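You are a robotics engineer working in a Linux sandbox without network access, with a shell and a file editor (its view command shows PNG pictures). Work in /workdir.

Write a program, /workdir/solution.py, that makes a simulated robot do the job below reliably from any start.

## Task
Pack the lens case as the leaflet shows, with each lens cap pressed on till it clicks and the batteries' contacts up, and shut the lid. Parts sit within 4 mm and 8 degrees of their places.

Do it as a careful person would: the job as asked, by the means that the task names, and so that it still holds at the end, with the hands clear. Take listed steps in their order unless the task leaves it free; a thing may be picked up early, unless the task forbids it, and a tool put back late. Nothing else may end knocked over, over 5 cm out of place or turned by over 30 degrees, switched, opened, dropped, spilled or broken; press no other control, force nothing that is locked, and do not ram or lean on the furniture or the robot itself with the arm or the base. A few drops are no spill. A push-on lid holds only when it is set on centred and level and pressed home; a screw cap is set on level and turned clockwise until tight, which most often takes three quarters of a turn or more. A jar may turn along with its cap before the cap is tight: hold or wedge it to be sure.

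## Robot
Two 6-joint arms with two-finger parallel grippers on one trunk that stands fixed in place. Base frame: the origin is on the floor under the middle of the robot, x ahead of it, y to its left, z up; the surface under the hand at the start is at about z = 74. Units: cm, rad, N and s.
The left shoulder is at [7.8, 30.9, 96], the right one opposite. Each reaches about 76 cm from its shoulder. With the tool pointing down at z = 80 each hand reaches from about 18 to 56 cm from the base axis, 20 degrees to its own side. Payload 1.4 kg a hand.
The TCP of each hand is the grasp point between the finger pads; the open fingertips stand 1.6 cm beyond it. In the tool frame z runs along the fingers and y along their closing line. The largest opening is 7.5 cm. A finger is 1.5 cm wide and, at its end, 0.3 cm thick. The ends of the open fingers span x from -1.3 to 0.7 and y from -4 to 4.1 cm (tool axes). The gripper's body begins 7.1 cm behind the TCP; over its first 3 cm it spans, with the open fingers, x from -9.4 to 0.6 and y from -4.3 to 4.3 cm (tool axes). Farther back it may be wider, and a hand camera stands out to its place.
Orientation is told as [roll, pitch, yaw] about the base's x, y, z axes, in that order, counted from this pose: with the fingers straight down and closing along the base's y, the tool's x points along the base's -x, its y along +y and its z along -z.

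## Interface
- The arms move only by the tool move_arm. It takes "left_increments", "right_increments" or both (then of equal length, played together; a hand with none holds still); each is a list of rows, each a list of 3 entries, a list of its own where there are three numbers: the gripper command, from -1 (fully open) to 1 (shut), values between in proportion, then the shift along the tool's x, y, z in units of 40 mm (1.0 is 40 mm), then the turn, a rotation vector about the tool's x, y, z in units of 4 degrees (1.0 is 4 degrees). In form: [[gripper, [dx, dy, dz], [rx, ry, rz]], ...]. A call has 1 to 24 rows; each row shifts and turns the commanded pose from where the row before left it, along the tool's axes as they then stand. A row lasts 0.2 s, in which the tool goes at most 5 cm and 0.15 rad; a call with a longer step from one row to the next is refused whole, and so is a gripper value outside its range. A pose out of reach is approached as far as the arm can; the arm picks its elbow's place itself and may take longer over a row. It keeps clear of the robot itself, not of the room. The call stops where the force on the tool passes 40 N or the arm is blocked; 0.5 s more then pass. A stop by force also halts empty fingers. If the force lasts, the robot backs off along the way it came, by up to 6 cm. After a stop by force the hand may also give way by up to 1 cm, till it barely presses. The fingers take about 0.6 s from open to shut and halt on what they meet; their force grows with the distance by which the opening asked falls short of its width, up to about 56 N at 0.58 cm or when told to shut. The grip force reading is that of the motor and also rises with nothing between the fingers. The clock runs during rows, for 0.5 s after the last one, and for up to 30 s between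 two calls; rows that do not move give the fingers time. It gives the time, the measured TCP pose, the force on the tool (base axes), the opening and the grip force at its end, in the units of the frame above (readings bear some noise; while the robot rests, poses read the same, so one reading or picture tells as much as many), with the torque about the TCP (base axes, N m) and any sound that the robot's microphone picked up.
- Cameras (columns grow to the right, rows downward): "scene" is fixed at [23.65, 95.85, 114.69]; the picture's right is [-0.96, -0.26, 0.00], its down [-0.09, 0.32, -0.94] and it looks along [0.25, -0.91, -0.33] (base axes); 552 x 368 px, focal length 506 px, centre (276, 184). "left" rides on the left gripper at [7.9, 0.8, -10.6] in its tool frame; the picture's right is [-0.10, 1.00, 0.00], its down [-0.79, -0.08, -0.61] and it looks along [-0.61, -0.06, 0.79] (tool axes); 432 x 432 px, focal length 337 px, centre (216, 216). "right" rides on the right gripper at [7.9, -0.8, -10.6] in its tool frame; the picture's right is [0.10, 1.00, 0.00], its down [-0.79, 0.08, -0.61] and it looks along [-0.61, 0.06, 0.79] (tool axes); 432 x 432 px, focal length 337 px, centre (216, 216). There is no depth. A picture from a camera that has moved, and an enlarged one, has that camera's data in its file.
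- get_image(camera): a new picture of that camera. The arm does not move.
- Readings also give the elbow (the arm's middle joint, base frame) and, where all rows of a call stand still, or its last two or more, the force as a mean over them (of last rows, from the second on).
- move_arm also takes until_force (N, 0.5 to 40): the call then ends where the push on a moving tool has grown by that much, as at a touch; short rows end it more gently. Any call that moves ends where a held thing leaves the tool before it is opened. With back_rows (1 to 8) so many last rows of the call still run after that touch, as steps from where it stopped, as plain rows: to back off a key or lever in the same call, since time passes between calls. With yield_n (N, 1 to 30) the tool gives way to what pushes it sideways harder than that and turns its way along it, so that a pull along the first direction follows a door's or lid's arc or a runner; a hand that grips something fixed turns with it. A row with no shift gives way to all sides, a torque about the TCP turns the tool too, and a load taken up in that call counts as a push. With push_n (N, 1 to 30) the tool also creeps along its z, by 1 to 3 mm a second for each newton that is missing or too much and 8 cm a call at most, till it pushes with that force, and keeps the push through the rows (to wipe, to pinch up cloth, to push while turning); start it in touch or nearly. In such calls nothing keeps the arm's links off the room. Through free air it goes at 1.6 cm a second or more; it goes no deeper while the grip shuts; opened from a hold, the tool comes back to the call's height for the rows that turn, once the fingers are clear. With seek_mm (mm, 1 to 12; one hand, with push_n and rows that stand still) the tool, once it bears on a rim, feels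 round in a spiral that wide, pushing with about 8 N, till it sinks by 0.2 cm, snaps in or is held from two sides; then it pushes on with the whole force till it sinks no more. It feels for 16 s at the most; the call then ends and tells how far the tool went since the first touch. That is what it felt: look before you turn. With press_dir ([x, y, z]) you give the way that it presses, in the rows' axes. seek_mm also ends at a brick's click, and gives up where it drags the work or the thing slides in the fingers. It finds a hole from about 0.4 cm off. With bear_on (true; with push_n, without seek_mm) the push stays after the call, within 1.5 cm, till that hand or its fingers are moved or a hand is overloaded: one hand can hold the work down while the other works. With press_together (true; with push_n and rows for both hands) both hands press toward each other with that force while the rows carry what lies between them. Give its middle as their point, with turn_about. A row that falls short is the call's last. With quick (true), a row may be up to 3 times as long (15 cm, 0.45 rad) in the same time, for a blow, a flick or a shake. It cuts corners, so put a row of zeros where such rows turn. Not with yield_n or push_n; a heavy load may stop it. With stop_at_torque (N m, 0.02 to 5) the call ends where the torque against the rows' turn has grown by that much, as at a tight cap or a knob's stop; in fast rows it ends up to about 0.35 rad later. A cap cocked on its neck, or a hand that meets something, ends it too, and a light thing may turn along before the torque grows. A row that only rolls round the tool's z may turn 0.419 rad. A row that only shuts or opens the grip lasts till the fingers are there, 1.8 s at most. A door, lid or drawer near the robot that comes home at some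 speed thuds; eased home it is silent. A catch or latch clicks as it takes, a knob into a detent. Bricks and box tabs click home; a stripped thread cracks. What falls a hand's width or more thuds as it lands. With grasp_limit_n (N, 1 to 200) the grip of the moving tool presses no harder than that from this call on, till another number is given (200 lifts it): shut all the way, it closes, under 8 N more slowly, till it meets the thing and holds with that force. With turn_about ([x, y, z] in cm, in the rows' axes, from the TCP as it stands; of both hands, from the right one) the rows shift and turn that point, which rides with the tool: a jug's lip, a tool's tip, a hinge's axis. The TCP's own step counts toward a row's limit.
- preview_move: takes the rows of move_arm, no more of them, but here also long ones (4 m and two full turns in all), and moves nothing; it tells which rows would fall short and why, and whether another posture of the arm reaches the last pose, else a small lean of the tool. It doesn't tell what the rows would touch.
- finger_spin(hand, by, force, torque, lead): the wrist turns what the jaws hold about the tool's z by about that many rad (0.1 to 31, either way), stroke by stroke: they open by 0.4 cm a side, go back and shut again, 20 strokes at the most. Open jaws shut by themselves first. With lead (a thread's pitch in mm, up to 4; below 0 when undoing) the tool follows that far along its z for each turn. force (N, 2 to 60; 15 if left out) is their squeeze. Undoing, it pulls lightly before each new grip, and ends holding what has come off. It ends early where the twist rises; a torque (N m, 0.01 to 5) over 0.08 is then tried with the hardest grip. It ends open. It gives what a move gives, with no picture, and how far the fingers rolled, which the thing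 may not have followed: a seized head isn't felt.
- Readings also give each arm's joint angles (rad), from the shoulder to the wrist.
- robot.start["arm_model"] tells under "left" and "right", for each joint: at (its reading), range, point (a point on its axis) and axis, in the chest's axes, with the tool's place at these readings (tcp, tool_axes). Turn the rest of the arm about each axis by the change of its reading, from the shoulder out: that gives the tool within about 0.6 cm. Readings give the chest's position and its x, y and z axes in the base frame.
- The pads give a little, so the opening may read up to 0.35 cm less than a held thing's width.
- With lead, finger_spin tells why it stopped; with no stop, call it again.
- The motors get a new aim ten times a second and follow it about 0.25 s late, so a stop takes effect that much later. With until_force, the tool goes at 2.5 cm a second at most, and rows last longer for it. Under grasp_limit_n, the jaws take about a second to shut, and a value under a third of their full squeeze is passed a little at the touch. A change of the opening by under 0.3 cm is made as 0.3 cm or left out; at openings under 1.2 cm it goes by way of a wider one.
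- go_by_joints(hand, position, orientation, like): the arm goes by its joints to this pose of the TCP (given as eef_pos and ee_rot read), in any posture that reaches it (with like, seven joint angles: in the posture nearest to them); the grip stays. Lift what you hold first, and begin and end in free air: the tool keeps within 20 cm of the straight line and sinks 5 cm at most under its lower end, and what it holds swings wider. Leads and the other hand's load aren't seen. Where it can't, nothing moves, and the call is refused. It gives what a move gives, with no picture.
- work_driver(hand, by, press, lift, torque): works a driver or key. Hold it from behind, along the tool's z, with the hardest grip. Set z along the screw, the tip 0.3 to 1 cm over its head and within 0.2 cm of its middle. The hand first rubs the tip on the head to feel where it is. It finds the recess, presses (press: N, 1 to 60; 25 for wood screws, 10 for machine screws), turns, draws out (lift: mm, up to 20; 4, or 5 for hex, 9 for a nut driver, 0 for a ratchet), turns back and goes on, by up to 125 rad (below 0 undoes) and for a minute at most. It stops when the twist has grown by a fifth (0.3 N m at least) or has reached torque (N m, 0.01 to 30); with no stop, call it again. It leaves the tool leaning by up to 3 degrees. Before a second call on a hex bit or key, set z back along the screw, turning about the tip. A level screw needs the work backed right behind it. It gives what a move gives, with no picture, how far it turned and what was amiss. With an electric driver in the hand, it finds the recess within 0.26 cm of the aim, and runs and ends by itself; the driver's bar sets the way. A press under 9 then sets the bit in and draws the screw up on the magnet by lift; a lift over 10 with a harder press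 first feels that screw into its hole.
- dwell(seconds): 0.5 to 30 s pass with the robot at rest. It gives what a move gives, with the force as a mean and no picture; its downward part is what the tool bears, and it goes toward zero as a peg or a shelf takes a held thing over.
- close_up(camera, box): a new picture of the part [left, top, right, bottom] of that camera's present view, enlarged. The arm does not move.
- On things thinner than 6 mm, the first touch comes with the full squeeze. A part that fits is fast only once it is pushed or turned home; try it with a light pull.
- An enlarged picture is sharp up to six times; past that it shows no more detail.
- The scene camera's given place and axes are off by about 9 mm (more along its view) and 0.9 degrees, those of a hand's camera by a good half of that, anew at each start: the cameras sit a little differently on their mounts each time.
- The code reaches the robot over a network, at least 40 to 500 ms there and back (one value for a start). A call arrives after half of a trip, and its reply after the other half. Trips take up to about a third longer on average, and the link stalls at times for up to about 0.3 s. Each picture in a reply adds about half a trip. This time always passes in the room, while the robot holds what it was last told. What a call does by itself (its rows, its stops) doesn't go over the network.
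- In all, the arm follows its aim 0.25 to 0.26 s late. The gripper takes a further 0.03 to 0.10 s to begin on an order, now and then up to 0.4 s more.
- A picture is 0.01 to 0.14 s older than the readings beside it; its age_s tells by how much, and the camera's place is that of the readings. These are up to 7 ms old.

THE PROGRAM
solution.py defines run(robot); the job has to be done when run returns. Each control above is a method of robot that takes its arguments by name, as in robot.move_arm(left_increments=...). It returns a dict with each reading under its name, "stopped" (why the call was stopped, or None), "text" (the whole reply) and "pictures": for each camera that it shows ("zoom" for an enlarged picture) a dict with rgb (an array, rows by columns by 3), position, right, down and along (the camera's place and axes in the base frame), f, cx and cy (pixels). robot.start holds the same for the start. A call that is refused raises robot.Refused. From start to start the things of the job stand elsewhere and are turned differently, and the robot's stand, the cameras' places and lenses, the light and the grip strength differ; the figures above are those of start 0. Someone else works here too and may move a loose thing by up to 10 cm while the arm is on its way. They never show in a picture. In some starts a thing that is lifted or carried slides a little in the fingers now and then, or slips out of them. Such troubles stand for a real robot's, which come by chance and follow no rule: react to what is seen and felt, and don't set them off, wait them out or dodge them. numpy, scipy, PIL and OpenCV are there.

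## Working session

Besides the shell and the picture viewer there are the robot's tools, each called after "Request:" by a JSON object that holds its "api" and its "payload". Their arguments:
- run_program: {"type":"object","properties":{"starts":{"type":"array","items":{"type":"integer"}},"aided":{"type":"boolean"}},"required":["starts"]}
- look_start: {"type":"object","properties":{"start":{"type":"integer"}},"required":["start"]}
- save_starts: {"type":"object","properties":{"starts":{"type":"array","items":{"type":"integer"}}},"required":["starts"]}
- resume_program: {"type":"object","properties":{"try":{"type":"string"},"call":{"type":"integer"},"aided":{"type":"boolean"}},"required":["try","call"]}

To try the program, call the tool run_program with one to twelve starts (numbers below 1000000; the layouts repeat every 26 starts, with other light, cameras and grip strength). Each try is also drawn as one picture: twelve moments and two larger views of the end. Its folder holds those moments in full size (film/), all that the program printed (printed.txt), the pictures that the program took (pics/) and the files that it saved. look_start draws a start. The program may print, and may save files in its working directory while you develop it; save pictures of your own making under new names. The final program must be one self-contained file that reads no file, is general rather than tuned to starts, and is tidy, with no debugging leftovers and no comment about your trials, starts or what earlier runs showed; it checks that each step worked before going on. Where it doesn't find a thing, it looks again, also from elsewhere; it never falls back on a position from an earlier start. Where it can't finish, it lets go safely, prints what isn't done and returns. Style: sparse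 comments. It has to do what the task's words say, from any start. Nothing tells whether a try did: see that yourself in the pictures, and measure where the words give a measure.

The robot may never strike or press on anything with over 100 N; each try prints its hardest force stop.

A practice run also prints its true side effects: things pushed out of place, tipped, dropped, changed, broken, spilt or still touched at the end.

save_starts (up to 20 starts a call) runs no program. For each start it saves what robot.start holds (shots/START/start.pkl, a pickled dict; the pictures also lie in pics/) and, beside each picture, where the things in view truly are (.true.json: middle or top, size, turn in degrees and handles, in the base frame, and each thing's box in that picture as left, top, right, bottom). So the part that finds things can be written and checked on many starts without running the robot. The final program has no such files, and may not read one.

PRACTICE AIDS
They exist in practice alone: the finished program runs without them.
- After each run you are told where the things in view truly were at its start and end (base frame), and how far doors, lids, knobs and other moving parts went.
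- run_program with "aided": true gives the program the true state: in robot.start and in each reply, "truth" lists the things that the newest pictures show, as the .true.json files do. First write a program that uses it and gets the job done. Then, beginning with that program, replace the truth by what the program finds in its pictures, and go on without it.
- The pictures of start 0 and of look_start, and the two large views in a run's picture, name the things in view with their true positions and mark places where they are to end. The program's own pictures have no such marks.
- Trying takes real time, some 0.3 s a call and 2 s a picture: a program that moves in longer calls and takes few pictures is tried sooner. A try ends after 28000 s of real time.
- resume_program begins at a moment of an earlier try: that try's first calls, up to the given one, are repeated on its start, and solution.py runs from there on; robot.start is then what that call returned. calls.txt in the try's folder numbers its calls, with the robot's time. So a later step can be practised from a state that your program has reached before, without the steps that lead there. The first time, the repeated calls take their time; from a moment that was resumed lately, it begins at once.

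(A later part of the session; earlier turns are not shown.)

```bash
cd /workdir; cat src/c_models.py src/d_world.py src/e_body.py
```

```text
# The things of the job. A part's frame is at the middle of its foot, the case's at the middle of its foam's top,
# with x along the hinge and y toward it.

ANY = (0, 0, 0)
ON_DARK = {'red': (1, -0.3, -0.3), 'yellow': (1, 0.8, -0.4), 'green': (-0.3, 1, 0.1), 'white': (1, 1, 1),
           'orange': (1, 0.5, -0.2), 'blue': (0, 0.4, 1), 'grey': (1, 1, 1)}
ON_TABLE = {'red': (1, -0.6, -0.4), 'yellow': (0.6, 0.4, -1), 'green': (-0.65, 1, -0.35), 'white': (1, 0.6, 0.2),
            'orange': (1, 0, -1), 'blue': (-1, 0, 1), 'grey': (-1, 0, 1), 'gold': (0.5, 0.3, -1),
            'black': (0.45, -0.25, -1)}
HUES = {'red': ((0.55, -0.15), (2, 0.1)), 'yellow': ((0.15, 0.5), (0.35, 1.6)), 'green': ((-0.4, 0.25), (-1.6, 1.4)),
        'white': ((-0.25, -0.25), (0.15, 0.15))}
LENSES = {'red': (5.5, 4.8, -10.72), 'yellow': (5.1, 5.2, -3.42), 'green': (4.7, 5.5, 3.88), 'white': (4.3, 5.8, 11.18)}
FILTERS = {'orange': -11.5, 'blue': -7.5, 'grey': -3.5}
RACK_SLOTS, RACK_FLOOR = (-4.2, 0, 4.2), 0.6
WELL_Y, SLOT_Y, POCKET_Y, POCKETS = 4.2, -3.8, -4.0, (3.5, 10.3)
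FOAM, DEPTH = TABLE + 3.8, 3.0
HINGE, LID_LENGTH, LID_DEPTH = 8.9, 17.6, 4.4
LID_OPEN, LID_AJAR = 108 * DEG, 65 * DEG
CAP_HEIGHT, CAP_DEPTH = 1.4, 1.1


def has_hue(logs, colour, within=0.3):
    """HUES gives each paint's range of (red - green, green - blue); yellow is paler still in full sun."""
    a, b = np.array(HUES[colour])
    chroma = -np.diff(logs, axis=-1) - a
    bleached = np.clip(logs.max(-1) - 0.3, 0, 0.3) * (colour == 'yellow')
    return norm(chroma - np.clip(chroma @ (b - a) / ((b - a) @ (b - a)), -bleached, 1)[..., None] * (b - a)) < within


def case_edges():
    labels = [marking(oblong(x, 0.7, 0, 2.65, 0.76, 0.33), ON_DARK[c]) for c, (_, _, x) in LENSES.items()]
    labels += [marking(oblong(x, -7.34, 0, 2.24, 0.94, 0.33), ON_DARK[c]) for c, x in FILTERS.items()]
    return Edges(*labels, marking(oblong(0, 0, 0, 29.98, 16.37, 0.8), (-1, -0.1, 0.5)))


def bevelled_top(radius, height, count, step):
    """The outline of a round top with a bevelled edge: either of the bevel's rims, as the view has it."""
    place, tangent, out = circle(0, 0, height, radius, count)
    bevel = unit(out + EZ)
    return (edge_rows(place - 0.12 * EZ, tangent, bevel, bevel, out, unit(step)),
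            edge_rows(place - 0.12 * out, tangent, bevel, EZ, bevel - 0.07 * EZ, unit(step)))


def lens_edges(colour, count):
    r, h = LENSES[colour][0] / 2, LENSES[colour][1]
    place, tangent, out = circle(0, 0, h - 1.29, r, count)
    return Edges(edge_rows(place, tangent, unit(out + EZ), unit(out + 0.3 * EZ), out - 0.07 * EZ, unit(ON_TABLE[colour])),
                 side_edge(circle(0, 0, h - 2, r, count), ON_DARK[colour]),
                 side_edge(circle(0, 0, h - 1.27, r - 0.24, count), ON_DARK[colour], -1),
                 side_edge(circle(0, 0, 0.36, r - 0.02, count // 2), ON_TABLE['black']),
                 *bevelled_top(r - 0.33, h, count // 2, ON_TABLE['black']))


def cap_edges(colour, count):
    r = LENSES[colour][0] / 2
    return Edges(*bevelled_top(r, CAP_HEIGHT, count, ON_TABLE[colour]), side_edge(circle(0, 0, 0, r, count), ON_TABLE[colour]))


def battery_edges(spacing):
    contacts = [marking(oblong(x, 0, 5.22, 0.4, 0.81, spacing), ON_TABLE['gold']) for x in (-0.81, 0, 0.81)]
    return Edges(*contacts, top_edge(oblong(0, 0, 5.1, 3.78, 2.18, 1.6 * spacing), ON_TABLE['white']),
                 side_edge(oblong(0, 0, 0.1, 3.78, 2.18, 1.6 * spacing), ON_TABLE['white']))


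def rack_edges(spacing):
    outline = [edge(oblong(0, 0, z, 13, 7.2, spacing), (1, 0.2, -1)) for edge, z in ((top_edge, 2), (side_edge, 0))]
    return Edges(*outline)


def box_edges(size, spacing):
    """All twelve edges of a box, each seen while one of its two faces is."""
    rows, axes, half = [], np.eye(3), np.array(size) / 2
    for k, first, second in zip(*grid(range(3), (-1, 1), (-1, 1))):
        a, b = first * axes[k - 1], second * axes[k - 2]
        count = int(max(size[k] / spacing, 7))
        place = (a + b + EZ + axes[k] * np.linspace(-0.8, 0.8, count)[:, None]) * half - 0.02 * (a + b)
        rows += [edge_rows(place, axes[k], unit(a + b), front, back, ANY) for front, back in ((a, 0 * a), (b, a))]
    return Edges(*rows)


def finger_edges():
    outer = np.array([[0.64, 3.945, 1.6], [0.655, 4.42, -1.16], [0.685, 5.76, -4.41]])
    inner = np.array([[0.48, 3.742, 1.6], [-0.53, 3.75, 1.63], [-1.83, 3.77, 0.26], [-4.94, 3.96, -3.32]])
    lines = [(a, b, 8, EY) for a, b in zip(outer, outer[1:])] + [(a, b, 6, -EY) for a, b in zip(inner, inner[1:])]
    rows = []
    for mirror in ([1, 1, 1], [1, -1, 1]):
        for a, b, count, out in lines + [(outer[0], inner[0], 3, EZ)]:
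            place = a + (b - a) * np.linspace(0.15, 0.85, count)[:, None]
            rows.append(edge_rows(place * mirror, unit(b - a) * mirror, out * mirror, unit(EX - EZ), 0 * EZ,
                                  unit([-0.7, -1, -1.3])))
    return Edges(*rows)


def gripper_hulls(width):
    """Convex pieces of the gripper as its own camera sees it, in the tool frame."""
    front = [[0.65, 0.2, 1.63], [0.6, 0, 1.63], [-0.55, 0, 1.65], [-1.85, 0, 0.3], [-3.1, 0.05, -1.2], [0.67, 0.7, -1.2]]
    back = [[-3.1, 0.05, -1.2], [0.67, 0.7, -1.2], [-5, 0.2, -3.3], [-9.5, 0.4, -4.3], [0.7, 2.8, -5.8], [0.7, 0.3, -6.5]]
    hulls = [(np.array(piece) + [0, width / 2, 0]) * [1, sign, 1] for piece in (front, back) for sign in (1, -1)]
    return hulls + [np.c_[tuple(grid([0.8, -9.5], [-6.5, 6.5], [-5.9, -10]))]]


def lid_edges():
    """The lid's outline against whatever lies beyond it, and its label."""
    rows, axes, half = [], np.eye(3), np.array([15.5, 8.7, 1.95])
    for k, first, second in zip(*grid(range(3), (-1, 1), (-1, 1))):
        a, b = first * axes[k - 1], second * axes[k - 2]
        place = (a + b + axes[k] * np.linspace(-0.85, 0.85, int(2 * half[k]))[:, None]) * half + [0, -HINGE, half[2]]
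        if (a + b)[1] < 1:
            rows += [edge_rows(place, axes[k], unit(a + b), *faces, unit(ON_TABLE['orange'])) for faces in ((a, b), (b, a))]
    return Edges(*rows, marking(oblong(0, 0.2 - HINGE, 3.9, 10.15, 3.05, 0.6), ON_TABLE['blue']))


CASE_EDGES, FINGER_EDGES, LID_EDGES = case_edges(), finger_edges(), lid_edges()


class Solid:
    """A box, given by its pose and its ranges, whose upright corners are rounded by radius."""

    def __init__(self, pose, xs, ys, zs, radius=0.0, owner=None):
        ranges = np.array([xs, ys, zs], float)
        self.pose, self.half = pose @ shift(*ranges.mean(1)), np.ptp(ranges, axis=1) / 2
        self.radius, self.owner, self.inverse = float(radius), owner, inv(self.pose)
        self.core, self.reach = (self.half - [radius, radius, 0])[:, None], np.abs(self.pose[:3, :3]) @ self.half

    def distance(self, points):
        shape, inverse = points.shape[:-1], self.inverse.astype(points.dtype)
        x, y, z = np.abs(inverse[:3, :3] @ points.reshape(-1, 3).T + inverse[:3, 3:]) - self.core.astype(points.dtype)
        side = np.sqrt(np.maximum(x, 0) ** 2 + np.maximum(y, 0) ** 2) + np.minimum(np.maximum(x, y), 0) - self.radius
        return (np.sqrt(np.maximum(side, 0) ** 2 + np.maximum(z, 0) ** 2) + np.minimum(np.maximum(side, z), 0)).reshape(shape)

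    def corners(self, margin=0.0):
        if self.radius:
            return apply(self.pose, np.vstack([circle(0, 0, z * self.half[2], self.radius + margin, 20)[0] for z in (-1, 1)]))
        return apply(self.pose, np.c_[tuple(grid(*[(-h, h) for h in self.half + [margin, margin, 0]]))])

    def blocks(self, eye, points, margin=0.0):
        a, b = [p @ self.inverse[:3, :3].T + self.inverse[:3, 3] for p in (eye, points)]
        half = self.half + margin - [0.1 * self.radius, 0.1 * self.radius, 0]
        ray = np.where(np.abs(b - a) < 1e-9, 1e-9, b - a)
        near, far = (-half - a) / ray, (half - a) / ray
        return np.maximum(np.minimum(near, far).max(-1), 0) < np.minimum(np.maximum(near, far).min(-1), 0.995)


def lid_frame(case, angle):
    """At the hinge, with the shut lid lying along -y and rising along z."""
    return case @ shift(y=HINGE) @ turn(0, -angle)


def case_solids(case, angle=LID_OPEN):
    lid = lid_frame(case, angle)
    return [Solid(case, (-15.5, 15.5), (-8.7, 8.9), (-3.8, 0), owner='case'),
            Solid(case, (-4.8, 4.8), (-11.4, -8.7), (-2.8, -0.6), owner='case'),
            Solid(lid, (-15.5, 15.5), (-LID_LENGTH, 0), (0, LID_DEPTH), owner='lid'),
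            Solid(lid, (-2, 2), (-LID_LENGTH - 0.6, -LID_LENGTH), (-1.2, 1.5), owner='lid')]


class Thing:
    """A loose thing. Its pose is None while it hasn't been found; once packed it has a seat in the case's frame."""

    def __init__(self, kind, colour, size, model, rough, gap, period=0.0):
        self.kind, self.colour, self.size = kind, colour, np.array(size, float)
        self.model, self.rough, self.gap, self.period = model, rough, gap, period
        self.name = f'{colour} {kind}'.strip()
        self.pose, self.seat, self.failures = None, None, 0

    def solid(self, pose=None):
        x, y, z = self.size
        return Solid(self.pose if pose is None else pose, (-x / 2, x / 2), (-y / 2, y / 2), (0, z),
                     0.0 if self.period else x / 2, self)

    def seats(self):
        if self.kind == 'battery':
            return [shift(x, POCKET_Y, -DEPTH) for x in POCKETS]
        if self.kind == 'filter':
            return [shift(FILTERS[self.colour], SLOT_Y, -DEPTH)]
        _, height, x = LENSES[self.colour]
        return [shift(x, WELL_Y, (height - CAP_DEPTH) * (self.kind == 'cap') - DEPTH)]

    def plausible(self, view, poses):
        """Those of the poses at which a point or two of the thing would have about the right colour."""
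        if self.kind == 'cap':
            return poses[has_hue(view.colours(shift(z=CAP_HEIGHT), poses[:, :3, 3]), self.colour, 0.45)]
        if self.kind == 'lens' and self.colour != 'white':
            toward = unit((view.pose[:3, 3] - poses[:, :3, 3]) * [1, 1, 0]) * (self.size[0] / 2 - 0.05)
            return poses[np.any([has_hue(view.colours(shift(z=self.size[2] - drop), poses[:, :3, 3] + toward * out),
                                         self.colour, 0.4) for drop, out in ((1.4, 1), (1.1, 0.9), (1.7, 1.1))], 0)]
        if self.kind == 'rack':
            logs = [view.colours(shift(x, y, 2), poses[:, :3, 3]) for x, y in zip(*grid(span(2, 2), span(2, 2)))]
            poses = poses[np.sum([log[:, 0] > log[:, 2] + 0.1 for log in logs], 0) >= 4]
        if self.kind == 'battery':
            gold = [view.colours(shift(x, y, 5.2), poses[:, :3, 3]) @ unit(ON_TABLE['gold'])
                    for x, y in ((0, 0), (0.7, 0.7), (-0.7, 0.7), (0.7, -0.7), (-0.7, -0.7))]
            poses = poses[gold[0] > np.sort(gold[1:], 0)[2] + 0.08]
        return (poses[:, None] @ turn(2, np.arange(0, self.period + 0.01, 0.21))).reshape(-1, 4, 4)

    def painted(self, view, model, fit):
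        if self.kind not in ('lens', 'cap'):
            return True
        rows = [k for k in fit.index if self.kind == 'cap' or 1 < self.size[2] - model.place[k, 2] < 2.1]
        logs = view.colours(fit.world, (model.place - (0.15 if self.kind == 'lens' else 0.4) * model.out)[rows])
        return has_hue(logs, self.colour).sum() > 0.5 * max(len(rows), 10)


def make_parts():
    parts = [Thing('lens', c, (d, d, h), lens_edges(c, 64), lens_edges(c, 20), 0.3) for c, (d, h, _) in LENSES.items()]
    parts += [Thing('cap', c, (d, d, CAP_HEIGHT), cap_edges(c, 64), cap_edges(c, 20), 0.35)
              for c, (d, _, _) in LENSES.items()]
    parts += [Thing('filter', c, (0.8, 5, 5), box_edges((0.8, 5, 5), 0.3), None, 0.2, np.pi) for c in FILTERS]
    return parts + [Thing('battery', '', (3.8, 2.2, 5.2), battery_edges(0.2), battery_edges(0.8), 0.22, np.pi)
                    for _ in POCKETS]


SHEET = turn(0, 63 * DEG) @ shift(y=14.85)


def leaflet_edges():
    """The three pictures of the shut case in the leaflet's lower row."""
    rows = []
    for x, slant, length, width in ((-5.1, -0.25, 8.2, 4.6), (4.9, -0.25, 8.2, 4.6), (15.0, 0, 9.0, 5.4)):
        place, tangent, out = oblong(0, 0, 0, length, width, 2.0)
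        T = SHEET @ flat(x, -7.4, slant, 0)
        R = T[:3, :3].T
        rows.append(edge_rows(apply(T, place), tangent @ R, out @ R, EZ @ R, 0 * EZ, unit((1, -0.4, -0.7))))
    return Edges(*rows)


# What is known of the table and of the arms' own errors.

class Calibration:
    """Kalman filter over the case's x, y and yaw and, for each arm, the errors of its joints, base and camera."""

    SIGMA = [0.01, 0.008, 0.008, 0.035, 0.025, 0.04] + [0.9, 0.35, 0.2, 0.003, 0.007, 1e-4] + [0.3, 0.3, 0.5] + [0.004] * 3
    BASE_TILT = -1 * DEG

    def __init__(self):
        self.x = np.zeros(39)
        self.forget()

    def forget(self):
        self.P = doubt(2, 2, 0.1, *self.SIGMA * 2)

    def errors(self, side, x=None):
        return (self.x if x is None else x)[12 - 9 * side:30 - 9 * side].reshape(3, 6)

    def base(self, side, x=None):
        foot = shift(6, 30 * side, 96)
        return foot @ from_twist(self.errors(side, x)[1]) @ turn(1, self.BASE_TILT) @ inv(foot)

    def tool(self, side, q, x=None):
        return self.base(side, x) @ fk(side, q + self.errors(side, x)[0])

    def joints(self, side, T):
        """The joint readings at which the tool truly is at T."""
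        return ik(side, inv(self.base(side)) @ T) - self.errors(side)[0]

    def mount(self, side, x=None):
        return camera_mount(side) @ from_twist(self.errors(side, x)[2])

    def case(self, x=None):
        return flat(*(self.x if x is None else x)[:3], FOAM)

    def put_case(self, pose, sigma):
        self.x[:3] = pose[0, 3], pose[1, 3], yaw_of(pose)
        self.P[:3, :] = self.P[:, :3] = 0
        self.P[:3, :3] = doubt(sigma, sigma, sigma / 15)

    def expect(self, side, relative):
        """A relative pose as the filter expects it, its derivative by the state, and its covariance."""
        T, H = relative(self.x), np.zeros((6, len(self.x)))
        for k in np.r_[:3, 12 - 9 * side:30 - 9 * side]:
            H[:, k] = to_twist(inv(T) @ relative(self.x + 1e-4 * np.eye(len(self.x))[k])) / 1e-4
        joints = H[:, 12 - 9 * side:18 - 9 * side]
        return T, H, H @ self.P @ H.T + 0.0022 ** 2 * joints @ joints.T + doubt(0.03, 0.03, 0.05, 0.002, 0.002, 0.002)

    def learn(self, expected, fit):
        T, H, S = expected
        change, gain = to_twist(inv(T) @ fit.pose), self.P @ H.T @ np.linalg.inv(S)
        if change @ np.linalg.solve(S, change) > 45:
            return False
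        self.x += gain @ change
        self.P -= gain @ (S - fit.doubt) @ gain.T
        return True


def peaks(poses, scores, apart, count, least):
    chosen = []
    while len(chosen) < count and len(scores) and scores.max() > least:
        chosen.append(poses[scores.argmax()])
        far = norm(poses[:, :2, 3] - chosen[-1][:2, 3]) > apart
        poses, scores = poses[far], scores[far]
    return chosen


def best_near(view, model, pose, half, step, yaws, gap):
    x, y, yaw = grid(span(half, step), span(half, step), yaws)
    poses = pose @ flat(x, y, yaw, 0)
    scores = match(view, model, poses, gap)
    return poses[scores.argmax()], scores.max()


class World:
    def __init__(self):
        self.calibration = Calibration()
        self.parts = make_parts()
        self.rack = Thing('rack', '', (13, 7.2, 2), rack_edges(0.4), rack_edges(1.6), 0.8, np.pi)
        self.leaflet, self.case_known, self.case_lost, self.lid = None, False, False, LID_OPEN

    @property
    def case(self):
        return self.calibration.case()

    def solids(self, skip=(), case=None, lid=None):
        case = self.case if case is None else case
        solids = [t.solid(None if t.seat is None else case @ t.seat) for t in self.parts + [self.rack]
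                  if t.pose is not None and t not in skip]
        if self.case_known:
            solids += case_solids(case, self.lid if lid is None else lid)
        if self.leaflet is not None:
            solids += [Solid(self.leaflet @ SHEET, (-21, 21), (-15, 15), (-1, 0.1), owner='leaflet'),
                       Solid(self.leaflet, (-21, 21), (11, 19.5), (0, 20), owner='leaflet')]
        return [s for s in solids if s.owner not in skip]

    def leaflet_outline(self):
        if self.leaflet is None:
            return np.zeros((0, 4))
        x, y = grid(span(21, 1.5), (-0.5, 8))
        return np.c_[apply(self.leaflet, np.c_[x, y, 0 * x])[:, :2], 0 * x + 0.5, 3.5 + 2 * y]

    def in_sight(self, eye, points, skip=(), margin=0.1, solids=None):
        clear = np.ones(points.shape[:-1], bool)
        for solid in self.solids(skip) if solids is None else solids:
            clear &= ~solid.blocks(eye, points, margin)
        return clear

    def unhidden(self, view, model, pose, skip):
        clear = self.in_sight(view.pose[:3, 3], apply(pose, model.place), skip)
        return Edges(model.rows[clear]) if clear.sum() > 8 else None

    def see_fingers(self, view):
        """Finds how the camera sits on its mount, from the outline of the open fingers."""
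        side = view.arm.side
        expected = self.calibration.expect(side, lambda x: inv(self.calibration.mount(side, x)))
        x, y = grid(span(1.1, 0.06), span(1.1, 0.06))
        poses = shift(x, y) @ expected[0]
        start = poses[match(view, FINGER_EDGES, view.pose @ poses, 0.1).argmax()]
        fit = Fit(view, FINGER_EDGES, start, (0.4, 0.3, 0.2, 0.1, 0.08), expected[2], expected[0])
        return fit.support > 0.55 and self.calibration.learn(expected, fit)

    def see_case(self, view):
        """Fits the case near where it is expected. Gives its pose as this picture has it, or None."""
        cal, side = self.calibration, view.arm.side
        if self.shown(view) < 30:
            return None
        expected = cal.expect(side, lambda x: inv(cal.tool(side, view.q, x) @ cal.mount(side, x)) @ cal.case(x))
        T, _, S = expected
        model = self.unhidden(view, CASE_EDGES, self.case, ('case',))
        unsure = np.sqrt(max(S[0, 0], S[1, 1]))
        start, _ = best_near(view, model, self.case, min(3 * unsure + 0.2, 5), 0.25,
                             span(min(3 * np.sqrt(S[5, 5]), 0.2), 0.025), 0.22)
        fit = Fit(view, model, inv(view.pose) @ start, (0.5, 0.3, 0.15, 0.08)[int(unsure < 0.4):], S, T)
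        labels = (model.step[fit.index].sum(1) > 0).sum()
        if fit.support < 0.55 or labels < (30 if unsure > 0.5 else 12) or not cal.learn(expected, fit):
            return None
        return view.pose @ fit.pose

    def search_case(self, views):
        """Looks for the coloured labels anywhere, and tries the case at every turn about each."""
        guesses = []
        for view in views:
            spots = self.spots(view, FOAM, 0.45, 0, ())
            for colour, at in (('green', (LENSES['green'][2], 0.7)), ('blue', (FILTERS['blue'], -7.34))):
                blob = Edges(marking(circle(0, 0, 0, 0.6, 8), ON_TABLE[colour]))
                for spot in peaks(spots, match(view, blob, spots, 0.55), 2.5, 4, 0.3):
                    x, y, yaw = grid(span(0.7, 0.7), [0], span(np.pi, 3 * DEG))
                    poses = spot @ turn(2, yaw) @ shift(x - at[0], y - at[1])
                    pose = poses[match(view, CASE_EDGES, poses, 0.35).argmax()]
                    guesses.append((view, *best_near(view, CASE_EDGES, pose, 0.6, 0.3, span(3 * DEG, 1.5 * DEG), 0.3)))
        for view, pose, score in sorted(guesses, key=lambda g: -g[2])[:6]:
            self.calibration.put_case(pose, 2.0)
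            self.case_known = True
            if score > 0.25 and self.see_case(view) is not None:
                return True
        self.case_known = False
        return False

    def calibrate(self, views, fingers):
        """The second round starts afresh from the first one's result, so that an early misfit doesn't stay."""
        for again in (False, True):
            if again:
                self.calibration.forget()
                for view in fingers:
                    self.see_fingers(view)
            for view in sorted(views, key=self.shown, reverse=True):
                self.see_case(view)

    def shown(self, view):
        clear = self.in_sight(view.pose[:3, 3], apply(self.case, CASE_EDGES.place), ('case',))
        return (clear & np.isfinite(view.colours(self.case, CASE_EDGES.place)[:, 0])).sum()

    def spots(self, view, z, step, height, solids, around=None, within=0.0):
        """Places on the table whose point at this height the picture shows."""
        x, y = grid(np.arange(21, 82, step), np.arange(-62, 62, step))
        points = np.c_[x, y, 0 * x + z + height]
        if around is not None:
            points = points[norm(points[:, :2] - around[:2]) < within]
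        eye = view.pose[:3, 3]
        uv = view.pixels(apply(inv(view.pose), points))
        keep = np.all((uv > 0) & (uv < view.size - 1), 1) & (norm(points - eye) < 62)
        points, uv = points[keep], uv[keep].astype(int)
        points = points[np.isfinite(view.log[uv[:, 1], uv[:, 0], 0])]
        for solid in solids:
            points = points[~solid.blocks(eye, points) & (solid.distance(points - [0, 0, height - 0.5]) > 0.8)]
        return shift(points[:, 0], points[:, 1], z)

    def search_leaflet(self, views):
        model, views = leaflet_edges(), [view.without(case_solids(self.case)) for view in views]
        x, y, yaw = grid(np.arange(48, 82, 1.2), np.arange(-55, 56, 1.6), np.radians(np.arange(-126, -53, 6)))
        poses = flat(x, y, yaw)
        for gap, half, step in ((1.2, 1.6, 0.4), (0.6, 0.6, 0.2), (0.4, 0, 1)):
            total, middles = np.zeros(len(poses)), (poses @ [5, 3.4, 6.6, 1])[:, :3]
            for view in views:
                near = np.flatnonzero(np.all(np.abs(view.pixels(apply(inv(view.pose), middles)) - view.centre) < 230, 1))
                total[near] += np.maximum(match(view, model, poses[near], gap) - 0.3, 0)
            best = poses[total.argmax()]
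            x, y, yaw = grid(span(half, step), span(half, step), span(3 * half * DEG, 3 * step * DEG))
            poses = best @ flat(x, y, yaw, 0)
        self.leaflet = best if total.max() > 0.7 else None

    def fit_standing(self, view, thing, pose, sigma=0.5):
        """Fits a thing that stands upright at about this pose; None if the picture doesn't show it there."""
        model = self.unhidden(view, thing.model, pose, (thing,))
        if model is None:
            return None
        fit = Fit(view, model, inv(view.pose) @ pose, (0.3, 0.15, 0.08),
                  doubt(sigma, sigma, 0.15, 0.008, 0.008, 0.1 if thing.period else 0.001))
        fit.seen *= len(model.rows) / len(thing.model.rows)
        if fit.seen < 0.3 or fit.count < 10 or not thing.painted(view, model, fit):
            return None
        fit.thing, fit.view = thing, view
        fit.merit = max(match(view, model, fit.world[None], 0.15)[0], 0) * fit.support * min(fit.seen + 0.2, 1)
        return fit

    def refit(self, view, thing, pose, within):
        model = self.unhidden(view, thing.model, pose, (thing,))
        if model is None:
            return None
        for step in (within / 7, within / 30):
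            pose, _ = best_near(view, model, pose, 7 * step, step, span(step * bool(thing.period), step / 4), max(step, 0.1))
        return self.fit_standing(view, thing, pose)

    def sightings(self, view, things, around=None, within=0.0):
        """Every place where this picture seems to show one of these things."""
        found, spots = [], {}
        big = [s for s in self.solids() if isinstance(s.owner, str)]
        for thing in {t.name: t for t in things}.values():
            step = 1.1 * thing.gap
            if thing.kind not in spots:
                spots[thing.kind] = self.spots(view, TABLE, step, 0.8 * thing.size[2], big, around, within)
            poses = thing.plausible(view, spots[thing.kind])
            many = 1 if thing.colour in ('red', 'green') else 3
            for pose in peaks(poses, match(view, thing.rough, poses, thing.gap), 2.5, many, 0.3):
                pose, score = best_near(view, thing.model, pose, step, step / 3, span(0.12 * bool(thing.period), 0.04), 0.17)
                found.append(self.fit_standing(view, thing, pose) if score > 0.25 else None)
        return [fit for fit in found if fit and fit.merit > 0.15]

    def assign(self, fits, things):
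        """Gives the things, the surest first, the places on which their sightings agree; yields each with its votes."""
        fits = list(fits)
        while True:
            solids, names = self.solids(), [t.name for t in things if t.pose is None]
            fits = [f for f in fits if f.thing.name in names
                    and all(s.distance(f.world[:3, 3] + EZ * 0.7) > 0.3 * f.thing.size[1] for s in solids)]
            groups = [[g for g in fits if g.thing.name == f.thing.name and norm(g.world[:2, 3] - f.world[:2, 3]) < 1.2]
                      for f in fits]
            votes = [sum(g.merit ** 3 for g in group) for group in groups]
            if not fits or max(votes) < 0.1:
                return
            group = groups[int(np.argmax(votes))]
            best = max(group, key=lambda f: f.merit / norm(f.pose[:3, 3]))
            thing = next(t for t in things if t.name == best.thing.name and t.pose is None)
            thing.pose = level(best.world, TABLE)
            yield thing, max(votes)
            fits = [f for f in fits if f not in group]
            if thing is self.rack and thing.pose is not None:
                self.fill_rack([f.view for f in group])

    def fill_rack(self, views):
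        """Tells the filters in the rack's three slots apart by how warm their colour is."""
        top = np.c_[tuple(grid([0], span(2, 0.5), [4.95]))]
        slots = [self.rack.pose @ shift(x, 0, RACK_FLOOR) for x in RACK_SLOTS]
        logs = [np.vstack([view.colours(slot, top) for view in views]) for slot in slots]
        warmth = [np.nan_to_num(log[:, 0] - log[:, 2]).sum() / (np.isfinite(log[:, 0]).sum() + 1) for log in logs]
        for colour, k in zip(('blue', 'grey', 'orange'), np.argsort(warmth)):
            self.part('filter', colour).pose = slots[k]

    def move(self, thing, pose):
        if thing is self.rack:
            for part in self.parts:
                if part.kind == 'filter' and part.pose is not None and part.seat is None:
                    part.pose = pose @ inv(thing.pose) @ part.pose
        thing.pose = pose

    def loose(self, kind=None):
        return [p for p in self.parts if p.seat is None and kind in (None, p.kind)]

    def free_seats(self, part):
        return [seat for seat in part.seats() if not any(np.array_equal(seat, p.seat) for p in self.parts)]

    def part(self, kind, colour):
        return next(p for p in self.parts if (p.kind, p.colour) == (kind, colour))


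# The arms' shape as balls (x, y, z, radius), and paths that keep it clear of things.

def balls(a, b, count):
    return np.linspace(a, b, count)


FINGER = np.vstack([balls((0.45, 0.15, 1.45, 0.2), (0.35, 0.35, -1.2, 0.35), 5),
                    balls((-0.4, 0.12, 1.45, 0.17), (-1.7, 0.15, 0.15, 0.2), 3),
                    balls((-2.5, 0.2, -0.8, 0.25), (-4.8, 0.3, -3.4, 0.3), 4),
                    balls((0.15, 0.6, -2.3, 0.6), (-0.4, 1.4, -5.3, 1.3), 3),
                    balls((-1.2, 0.3, -1.2, 0.35), (-3.2, 0.9, -4.8, 0.9), 3),
                    balls((-6.3, 0.4, -4.1, 0.4), (-9.1, 0.5, -4.8, 0.5), 3),
                    balls((-3.5, 1.2, -6.5, 1.3), (-8.3, 1.0, -6.5, 1.2), 3)])
PALM = np.vstack([balls((x, -2.9, -8.4, 2.1), (x, 2.9, -8.4, 2.1), 3) for x in (-1, -4.4, -7.8)]
                 + [balls((-4.4, 0, -11.5, 3.6), (-4.4, 0, -16.6, 3.6), 3),
                    balls((1.5, 0, -12.3, 1.3), (5.5, 0, -12.3, 1.3), 3), [[8.5, 0, -11.5, 2.3]]])
WRIST_BALLS = np.array([[0, 0, 0, 4.5], [0, 0, 4, 4], [-4, 0, WRIST, 4], [3, 0, WRIST, 3.5]])
FORE_BALLS = balls((0, 0, 0, 5), (0, 0, FORE - 4, 4), 6)
UPPER_BALLS = balls((0, 0, 8, 5), (0, 0, UPPER - 5, 5), 3)
STAND = [Solid(shift(), (-20, 14), (-45, 45), (0, 91), owner='stand')]


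def hand_balls(width):
    finger = FINGER + [0, width / 2, 0, 0]
    return np.vstack([finger, finger * [1, -1, 1, 1], PALM])


def part_balls(thing, hold):
    """A held part's rims, in the tool frame."""
    x, y, z = thing.size
    rim = oblong(0, 0, 0, x, y, 1.0)[0] if thing.period else circle(0, 0, 0, x / 2, 14)[0]
    points = apply(hold, np.vstack([rim + EZ * h for h in np.linspace(0, z, int(z / 2) + 2)] + [0 * EZ]))
    return np.c_[points, np.zeros(len(points))]
```

```bash
cd /workdir; cat src/f_arm.py src/g_look.py
```

```text
class Trouble(Exception):
    """A step didn't go as planned; the caller may try again."""


LEVER = np.array([40, 40, 32, 22, 18, 10])
RANDOM = np.random.default_rng(0)


class Arm:
    def __init__(self, robot, world, side):
        self.robot, self.world, self.side = robot, world, side
        self.name = 'left' if side > 0 else 'right'
        self.heard = ''
        self.read(robot.start)
        self.aim = fk(side, self.q)
        self.grip, self.other = -1.0, None
        self.held, self.hold, self.held_width = None, None, 0.0
        self.lens = robot.start['pictures'][self.name]
        self.park = np.array([0.75 * side, -0.3, 1.75, 1.48, 0, 0])

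    def read(self, reply):
        roll, pitch, yaw = reply[self.name + '_ee_rot']
        self.q = ik(self.side, shift(*reply[self.name + '_eef_pos']) @ turn(2, yaw) @ turn(1, pitch) @ turn(0, roll) @ DOWN)
        self.width, self.force = reply[self.name + '_gripper_width'], np.array(reply[self.name + '_ft_force'])
        self.stopped = reply['stopped']
        self.heard += ''.join(line for line in reply['text'].splitlines() if line.startswith('heard'))

    def tool_at(self, q):
        return self.world.calibration.tool(self.side, q)

    def joints(self, T):
        return self.world.calibration.joints(self.side, T)

    @property
    def tool(self):
        return self.tool_at(self.q)

    @property
    def mount(self):
        return self.world.calibration.mount(self.side)

    def frames(self, q):
        cal = self.world.calibration
        return [cal.base(self.side) @ T for T in links(self.side, q + cal.errors(self.side)[0])]

    def solids(self, q):
        upper, fore, wrist, tool = self.frames(q)
        return [Solid(upper, (-5, 5), (-5, 5), (-10, UPPER + 4)), Solid(fore, (-5, 5), (-5, 5), (0, FORE + 4)),
                Solid(wrist, (-8, 6), (-5, 5), (0, WRIST + 4)), Solid(tool, (-10, 11), (-7, 7), (-17, 5))]

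    def gaps(self, q, solids, width=None, load=None):
        """For each posture, the distance from the solids (4 at most) and the height over the table."""
        hand = hand_balls(self.width if width is None else width)
        shapes = UPPER_BALLS, FORE_BALLS, WRIST_BALLS, hand if load is None else np.vstack([hand, load])
        gap, low = np.full((2, q.size // 6), [[4.0], [np.inf]])
        for T, shape in zip(self.frames(q.reshape(-1, 6)), shapes):
            points, radii = apply(T.astype(np.float32), shape[:, :3].astype(np.float32)), shape[:, 3].astype(np.float32)
            axes = np.ascontiguousarray(points.T)
            least, most = (axes - radii[:, None]).min(1), (axes + radii[:, None]).max(1)
            low = np.minimum(low, least[2])
            for solid in solids:
                middle, reach = solid.pose[:3, 3:], solid.reach[:, None] + 4
                near = np.flatnonzero(((least < middle + reach) & (most > middle - reach)).all(0))
                if len(near):
                    gap[near] = np.minimum(gap[near], (solid.distance(points[near]) - radii).min(1))
        return np.stack([gap, low - TABLE], -1).reshape(*q.shape[:-1], 2)

    def obstacles(self, skip=()):
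        return self.world.solids((self.held, *skip)) + STAND + self.other.solids(self.other.q)

    @property
    def load(self):
        return None if self.held is None else part_balls(self.held, self.hold)

    def play(self, poses, rest=1, **options):
        """Commands the tool through poses as the readings would give them. Says if it went without a stop."""
        poses = list(poses)
        poses += (poses[-1:] or [self.aim]) * rest
        for start in range(0, len(poses), 24):
            rows = []
            for T in poses[start:start + 24]:
                step, self.aim = to_twist(inv(self.aim) @ T), T
                rows.append([self.grip, (step[:3] / 4).tolist(), (step[3:] / (4 * DEG)).tolist()])
            self.read(self.robot.move_arm(**{self.name + '_increments': rows}, **options))
            if self.stopped:
                self.aim = fk(self.side, self.q)
            if self.held is not None and self.width < self.held_width - 0.45:
                raise Trouble(f'the {self.held.name} has slipped out')
            if self.stopped:
                return False
        return True

    def line(self, T, step=1.0, rest=1, **options):
        """Straight to the true pose T. The aim stays where it is put, so that a push can be taken back."""
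        goal = fk(self.side, self.joints(T))
        way = np.r_[goal[:3, 3] - self.aim[:3, 3], to_twist(inv(self.aim) @ goal)[3:]]
        count = int(max(norm(way[:3]) / step, norm(way[3:]) / min(0.06 * step + 0.02, 0.14))) + 1
        poses = [shift(*way[:3] * k) @ self.aim @ from_twist(np.r_[0, 0, 0, way[3:] * k])
                 for k in np.arange(1, count + 1) / count]
        return self.play(poses, rest, **options)

    def go(self, T, step=1.0):
        """Straight through free air; the joints' sag and friction are taken up into the aim."""
        if not self.line(T, step):
            raise Trouble(f'the {self.name} hand met something')
        self.aim = fk(self.side, self.q)

    def push(self, T, force, step=0.5):
        return self.line(self.tool_at(loaded(self.side, self.joints(T), force)), step, 2)

    def settle(self, T, within, height=0.15):
        """Nudges the hand till it rests at T; the joints stick and slip by about a millimetre."""
        for _ in range(12):
            error = T[:3, 3] - self.tool[:3, 3]
            askew = to_twist(inv(self.tool) @ T)[3:] * [1, 1, 0.6]
            if norm(askew) > 1.2 * DEG or norm(error) > 0.4:
                self.go(T)
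            elif norm(error[:2]) > within or abs(error[2]) > height:
                error *= [1, 1, abs(error[2]) > height / 2]
                self.play([shift(*error * 0.75) @ self.aim], 0)
            else:
                break
        self.aim = fk(self.side, self.q)

    def set_width(self, width, rows=1, **options):
        self.grip = float(np.clip(1 - width / 3.75, -1, 1))
        self.play([], rows, **options)

    def route(self, goal, solids):
        """Postures to pass on the way. Margins shrink toward an end that is itself close to something."""
        load, ends = self.load, np.array([self.q, goal])
        at_ends = self.gaps(ends, solids, load=load)

        def free(a, b):
            qs = np.linspace(a, b, int(norm((b - a) * LEVER) / 1.3) + 2)
            away = norm((qs[:, None] - ends) * LEVER)[..., None]
            need = np.minimum((at_ends - 0.15 + away * [0.15, 0.3]).min(1), [2.5, 8.0])
            return (self.gaps(qs, solids, load=load) >= need).all()

        trees = [[ends[0]]], [[ends[1]]]
        found = free(*ends) and [ends[0], ends[1]]
        for spread in np.linspace(3, 22, 14):
            if found:
                break
            vias = ends[0] + (ends[1] - ends[0]) * RANDOM.uniform(-0.2, 1.2, (150, 1)).clip(0, 1)
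            vias = np.clip(vias + RANDOM.normal(0, spread, vias.shape) / LEVER, Q_LOW, Q_HIGH)
            vias = vias[(self.gaps(vias, solids, load=load) > np.minimum(at_ends.min(0) + 1, [2.5, 8])).all(1)]
            for via in sorted(vias, key=lambda v: norm((ends - v) * LEVER).sum())[:16]:
                joined = [next((path + [via] for path in sorted(tree, key=lambda p: norm((p[-1] - via) * LEVER))[:2]
                                if free(path[-1], via)), None) for tree in trees]
                if all(joined):
                    found = joined[0] + joined[1][-2::-1]
                    break
                for tree, path in zip(trees, joined):
                    tree += [path] if path else []
        if not found:
            raise Trouble(f'no way for the {self.name} arm')
        for k in range(len(found) - 2, 0, -1):
            if free(found[k - 1], found[k + 1]):
                del found[k]
        return found

    def travel(self, goal, skip=()):
        solids = self.obstacles(skip)
        path, poses = self.route(goal, solids), []
        for a, b in zip(path, path[1:]):
            qs = np.linspace(a, b, int(norm((b - a) * LEVER) * 3) + 2)
            Ts, room = fk(self.side, qs), self.gaps(qs, solids, load=self.load).min(1)
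            steps = inv(Ts[:-1]) @ Ts[1:]
            turns = Rotation.from_matrix(steps[:, :3, :3]).magnitude()
            time = np.r_[0, np.cumsum(np.maximum(norm(steps[:, :3, 3]), 29 * turns) / np.clip(0.6 + 0.85 * room[1:], 1, 4))]
            shares = np.interp(np.linspace(0, time[-1], int(time[-1]) + 2)[1:], time, np.linspace(0, 1, len(qs)))
            poses += list(fk(self.side, a + (b - a) * np.r_[shares, 1][:, None]))
        if not self.play(poses):
            raise Trouble(f'the {self.name} arm met something')
        self.aim = fk(self.side, self.q)

    def look(self, points=None):
        """A picture; given points, an enlarged one of the square that holds them."""
        if points is None:
            picture = self.robot.get_image(camera=self.name)['pictures'][self.name]
        else:
            whole = self.lens
            X = apply(inv(self.tool @ self.mount), points)
            uv = X[:, :2] / np.maximum(X[:, 2:], 1) * whole['f'] + [whole['cx'], whole['cy']]
            size = len(whole['rgb'])
            side = int(np.clip(np.ptp(uv, axis=0).max(), size / 6, size))
            left, top = np.clip((uv.min(0) + uv.max(0) - side) / 2, 0, size - side).astype(int).tolist()
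            picture = self.robot.close_up(camera=self.name, box=[left, top, left + side, top + side])['pictures']['zoom']
        return View(picture, self)

    def sees(self, q, points, solids):
        """Which points lie, from each posture, in the part of the picture that the fingers leave free."""
        cameras = self.tool_at(q) @ self.mount
        X = apply(inv(cameras), points)
        u, v = np.abs(X[..., 0] / X[..., 2]), X[..., 1] / X[..., 2]
        shown = (X[..., 2] > 8) & (v > -0.56) & ((u < 0.56) & (v < -0.16) | (u < 0.17) & (v < 0.22))
        return shown & self.world.in_sight(cameras[..., None, :3, 3], points + 0 * X, solids=solids, margin=0.5)

    def postures(self, count):
        q = RANDOM.uniform([-1.25, -0.6, 0.5, 0.3, -0.9, -1.95], [1.25, 1.3, 2.3, 1.48, 0.9, 1.95], (count, 6))
        tool = fk(self.side, q)
        return q[(np.abs(tool[:, 2, 3] - 95) < 12) & (tool[:, 2, 2] < -0.55) & (tool[:, 0, 3] > 20)]

    def go_to_best(self, q, cost):
        """Goes to the cheapest of these postures that is well clear of everything and can be got to."""
        q = q[np.argsort(cost)[:min(400, np.isfinite(cost).sum())]]
        for goal in q[(self.gaps(q, self.obstacles(), load=self.load) > [3, 8.5]).all(1)][:4]:
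            try:
                self.route(goal, self.obstacles())
            except Trouble:
                continue
            self.travel(goal)
            return True
        return False


# Finding things.

SWEEP = [(heading, *joints) for headings, joints in (((0.4, 0, -0.4, -0.8), (-0.2, 1.8, 1.48, 0, 0)),
                                                     ((-0.8, -0.4, 0, 0.4), (0.25, 1.25, 1.48, 0, 0)),
                                                     ((0.2, -0.15, -0.5, -0.85), (0.58, 0.92, 1.45, -0.25, 1.57)))
         for heading in headings]
CELLS = np.c_[tuple(grid(np.arange(23, 78, 2.5), np.arange(-55, 56, 2.5), [TABLE + 1.4]))]


class Lookout:
    def __init__(self, robot):
        self.world, self.lost = World(), None
        self.arms = [Arm(robot, self.world, side) for side in (-1, 1)]
        self.arms[0].other, self.arms[1].other = self.arms[::-1]

    def use(self, arm):
        if norm((arm.other.q - arm.other.park) * LEVER) > 4:
            arm.other.travel(arm.other.park)

    def view(self, arm, points=None):
        view = arm.look(points)
        view.hide_gripper()
        return view

    def survey(self):
        world, views, fingers = self.world, [], []
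        for arm in self.arms:
            arm.go(shift(z=max(102 - arm.tool[2, 3], 0)) @ arm.tool, 2.5)
        for arm in self.arms:
            self.use(arm)
            own = []
            for q in SWEEP:
                arm.travel(np.array(q) * [arm.side, 1, 1, 1, arm.side, arm.side])
                own.append(arm.look())
            fingers.append(copy.copy(own[0]))
            fingers[-1].log = np.mean([view.log for view in own], 0)
            world.see_fingers(fingers[-1])
            for view in own:
                view.hide_gripper()
            views += own
        if not (world.search_case(views[::2]) or world.search_case(views[1::2])):
            raise Trouble('the case was not found')
        world.calibrate(views, fingers)
        world.search_leaflet(views)
        for arm in self.arms[::-1]:
            self.use(arm)
            for roll in (-1.0, 0.0, 1.0):
                views += self.view_of(arm, apply(world.case, CASE_EDGES.place[::5]), ('case',), 30, roll)
        world.calibrate(views, fingers)
        world.search_leaflet(views)
        self.search([t for t in world.parts if t.kind != 'filter'] + [world.rack], views, looks=8)

    def view_of(self, arm, points, skip, distance, roll=None):
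        """Moves to where the points show well and takes a picture: a list of one view, or of none."""
        q, middle = arm.postures(6000), points.mean(0)
        q = q[arm.sees(q, middle[None], [])[:, 0]]
        ray = (arm.tool_at(q) @ arm.mount)[:, :3, 3] - middle
        shown = arm.sees(q, points, self.world.solids(skip)).mean(1)
        cost = 12 * (1 - shown) + np.abs(norm(ray) - distance) / 5 + np.abs(np.arccos(unit(ray)[:, 2]) - 0.45) * 4
        cost += norm((q - arm.q) * LEVER) / 40 if roll is None else 2 * np.abs(q[:, 5] - roll) + np.abs(q[:, 4])
        return [self.view(arm)] if arm.go_to_best(q, np.where(shown > 0.25, cost, np.inf)) else []

    def cover(self, view):
        eye = view.pose[:3, 3]
        shown = np.isfinite(view.colours(shift(), CELLS)[:, 0]) & self.world.in_sight(eye, CELLS, margin=1.0)
        return shown * np.clip((55 - norm(CELLS - eye)) / 25, 0, 0.8)

    def search(self, things, views=(), near=None, looks=20):
        """Looks from ever new places, at what has been seen least, until the things are found and confirmed."""
        world, fits, views = self.world, [], list(views)
        wanted = np.ones(len(CELLS)) if near is None else 0.03 + (norm(CELLS[:, :2] - near[:2]) < 12)
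        wanted = wanted * np.clip((76 - np.minimum(*[norm(CELLS[:, :2] - [6, y]) for y in (30, -30)])) / 8, 0, 1)
        for left in range(looks, -1, -1):
            for view in views:
                fits += world.sightings(view, [t for t in things if t.pose is None])
                wanted *= 1 - self.cover(view)
            for thing, votes in world.assign(fits, things):
                place = thing.pose[:2, 3]
                if votes < 0.9 and not self.confirm(thing):
                    thing.pose, fits = None, [f for f in fits if f.thing.name != thing.name
                                              or norm(f.world[:2, 3] - place) > 1.5]
            if all(t.pose is not None for t in things):
                return True
            wanted *= np.min([s.distance(CELLS) for s in world.solids()], 0) > 1
            views = self.view_most(wanted) if left else []
        return False

    def view_most(self, wanted):
        big, options = [s for s in self.world.solids() if isinstance(s.owner, str)], []
        cells = np.argsort(-wanted)[:250]
        for arm in self.arms:
            if arm.held is None:
                q = arm.postures(3000)
                q = q[(arm.gaps(q, arm.obstacles()) > [3, 8.5]).all(1)]
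                reach = norm(CELLS[cells] - (arm.tool_at(q) @ arm.mount)[:, None, :3, 3])
                gain = (arm.sees(q, CELLS[cells], big) * np.clip((55 - reach) / 25, 0, 0.8)) @ wanted[cells]
                options.append((gain.max() * (1.3 if norm(arm.q - arm.park) > 0.2 else 1), arm, q, gain))
        _, arm, q, gain = max(options, key=lambda option: option[0])
        self.use(arm)
        return [self.view(arm)] if arm.go_to_best(q, -gain) else []

    def confirm(self, thing):
        arms = sorted(self.arms, key=lambda arm: -arm.side * thing.pose[1, 3])
        for arm in (arms[0], arms[0] if abs(thing.pose[1, 3]) > 20 else arms[1]):
            self.use(arm)
            if self.view_of(arm, thing.solid().corners(), (thing,), 24) and self.inspect(arm, thing):
                return True
        return False

    def inspect(self, arm, thing, within=1.2):
        """Refines a standing thing's pose from an enlarged picture; False if it isn't there."""
        world = self.world
        seen = world.rack if thing.kind == 'filter' else thing
        fit = world.refit(self.view(arm, seen.solid().corners(within)), seen, seen.pose, within)
        if fit is None or fit.merit < 0.35:
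            return False
        world.move(seen, level(fit.world, fit.world[2, 3]))
        return True
```

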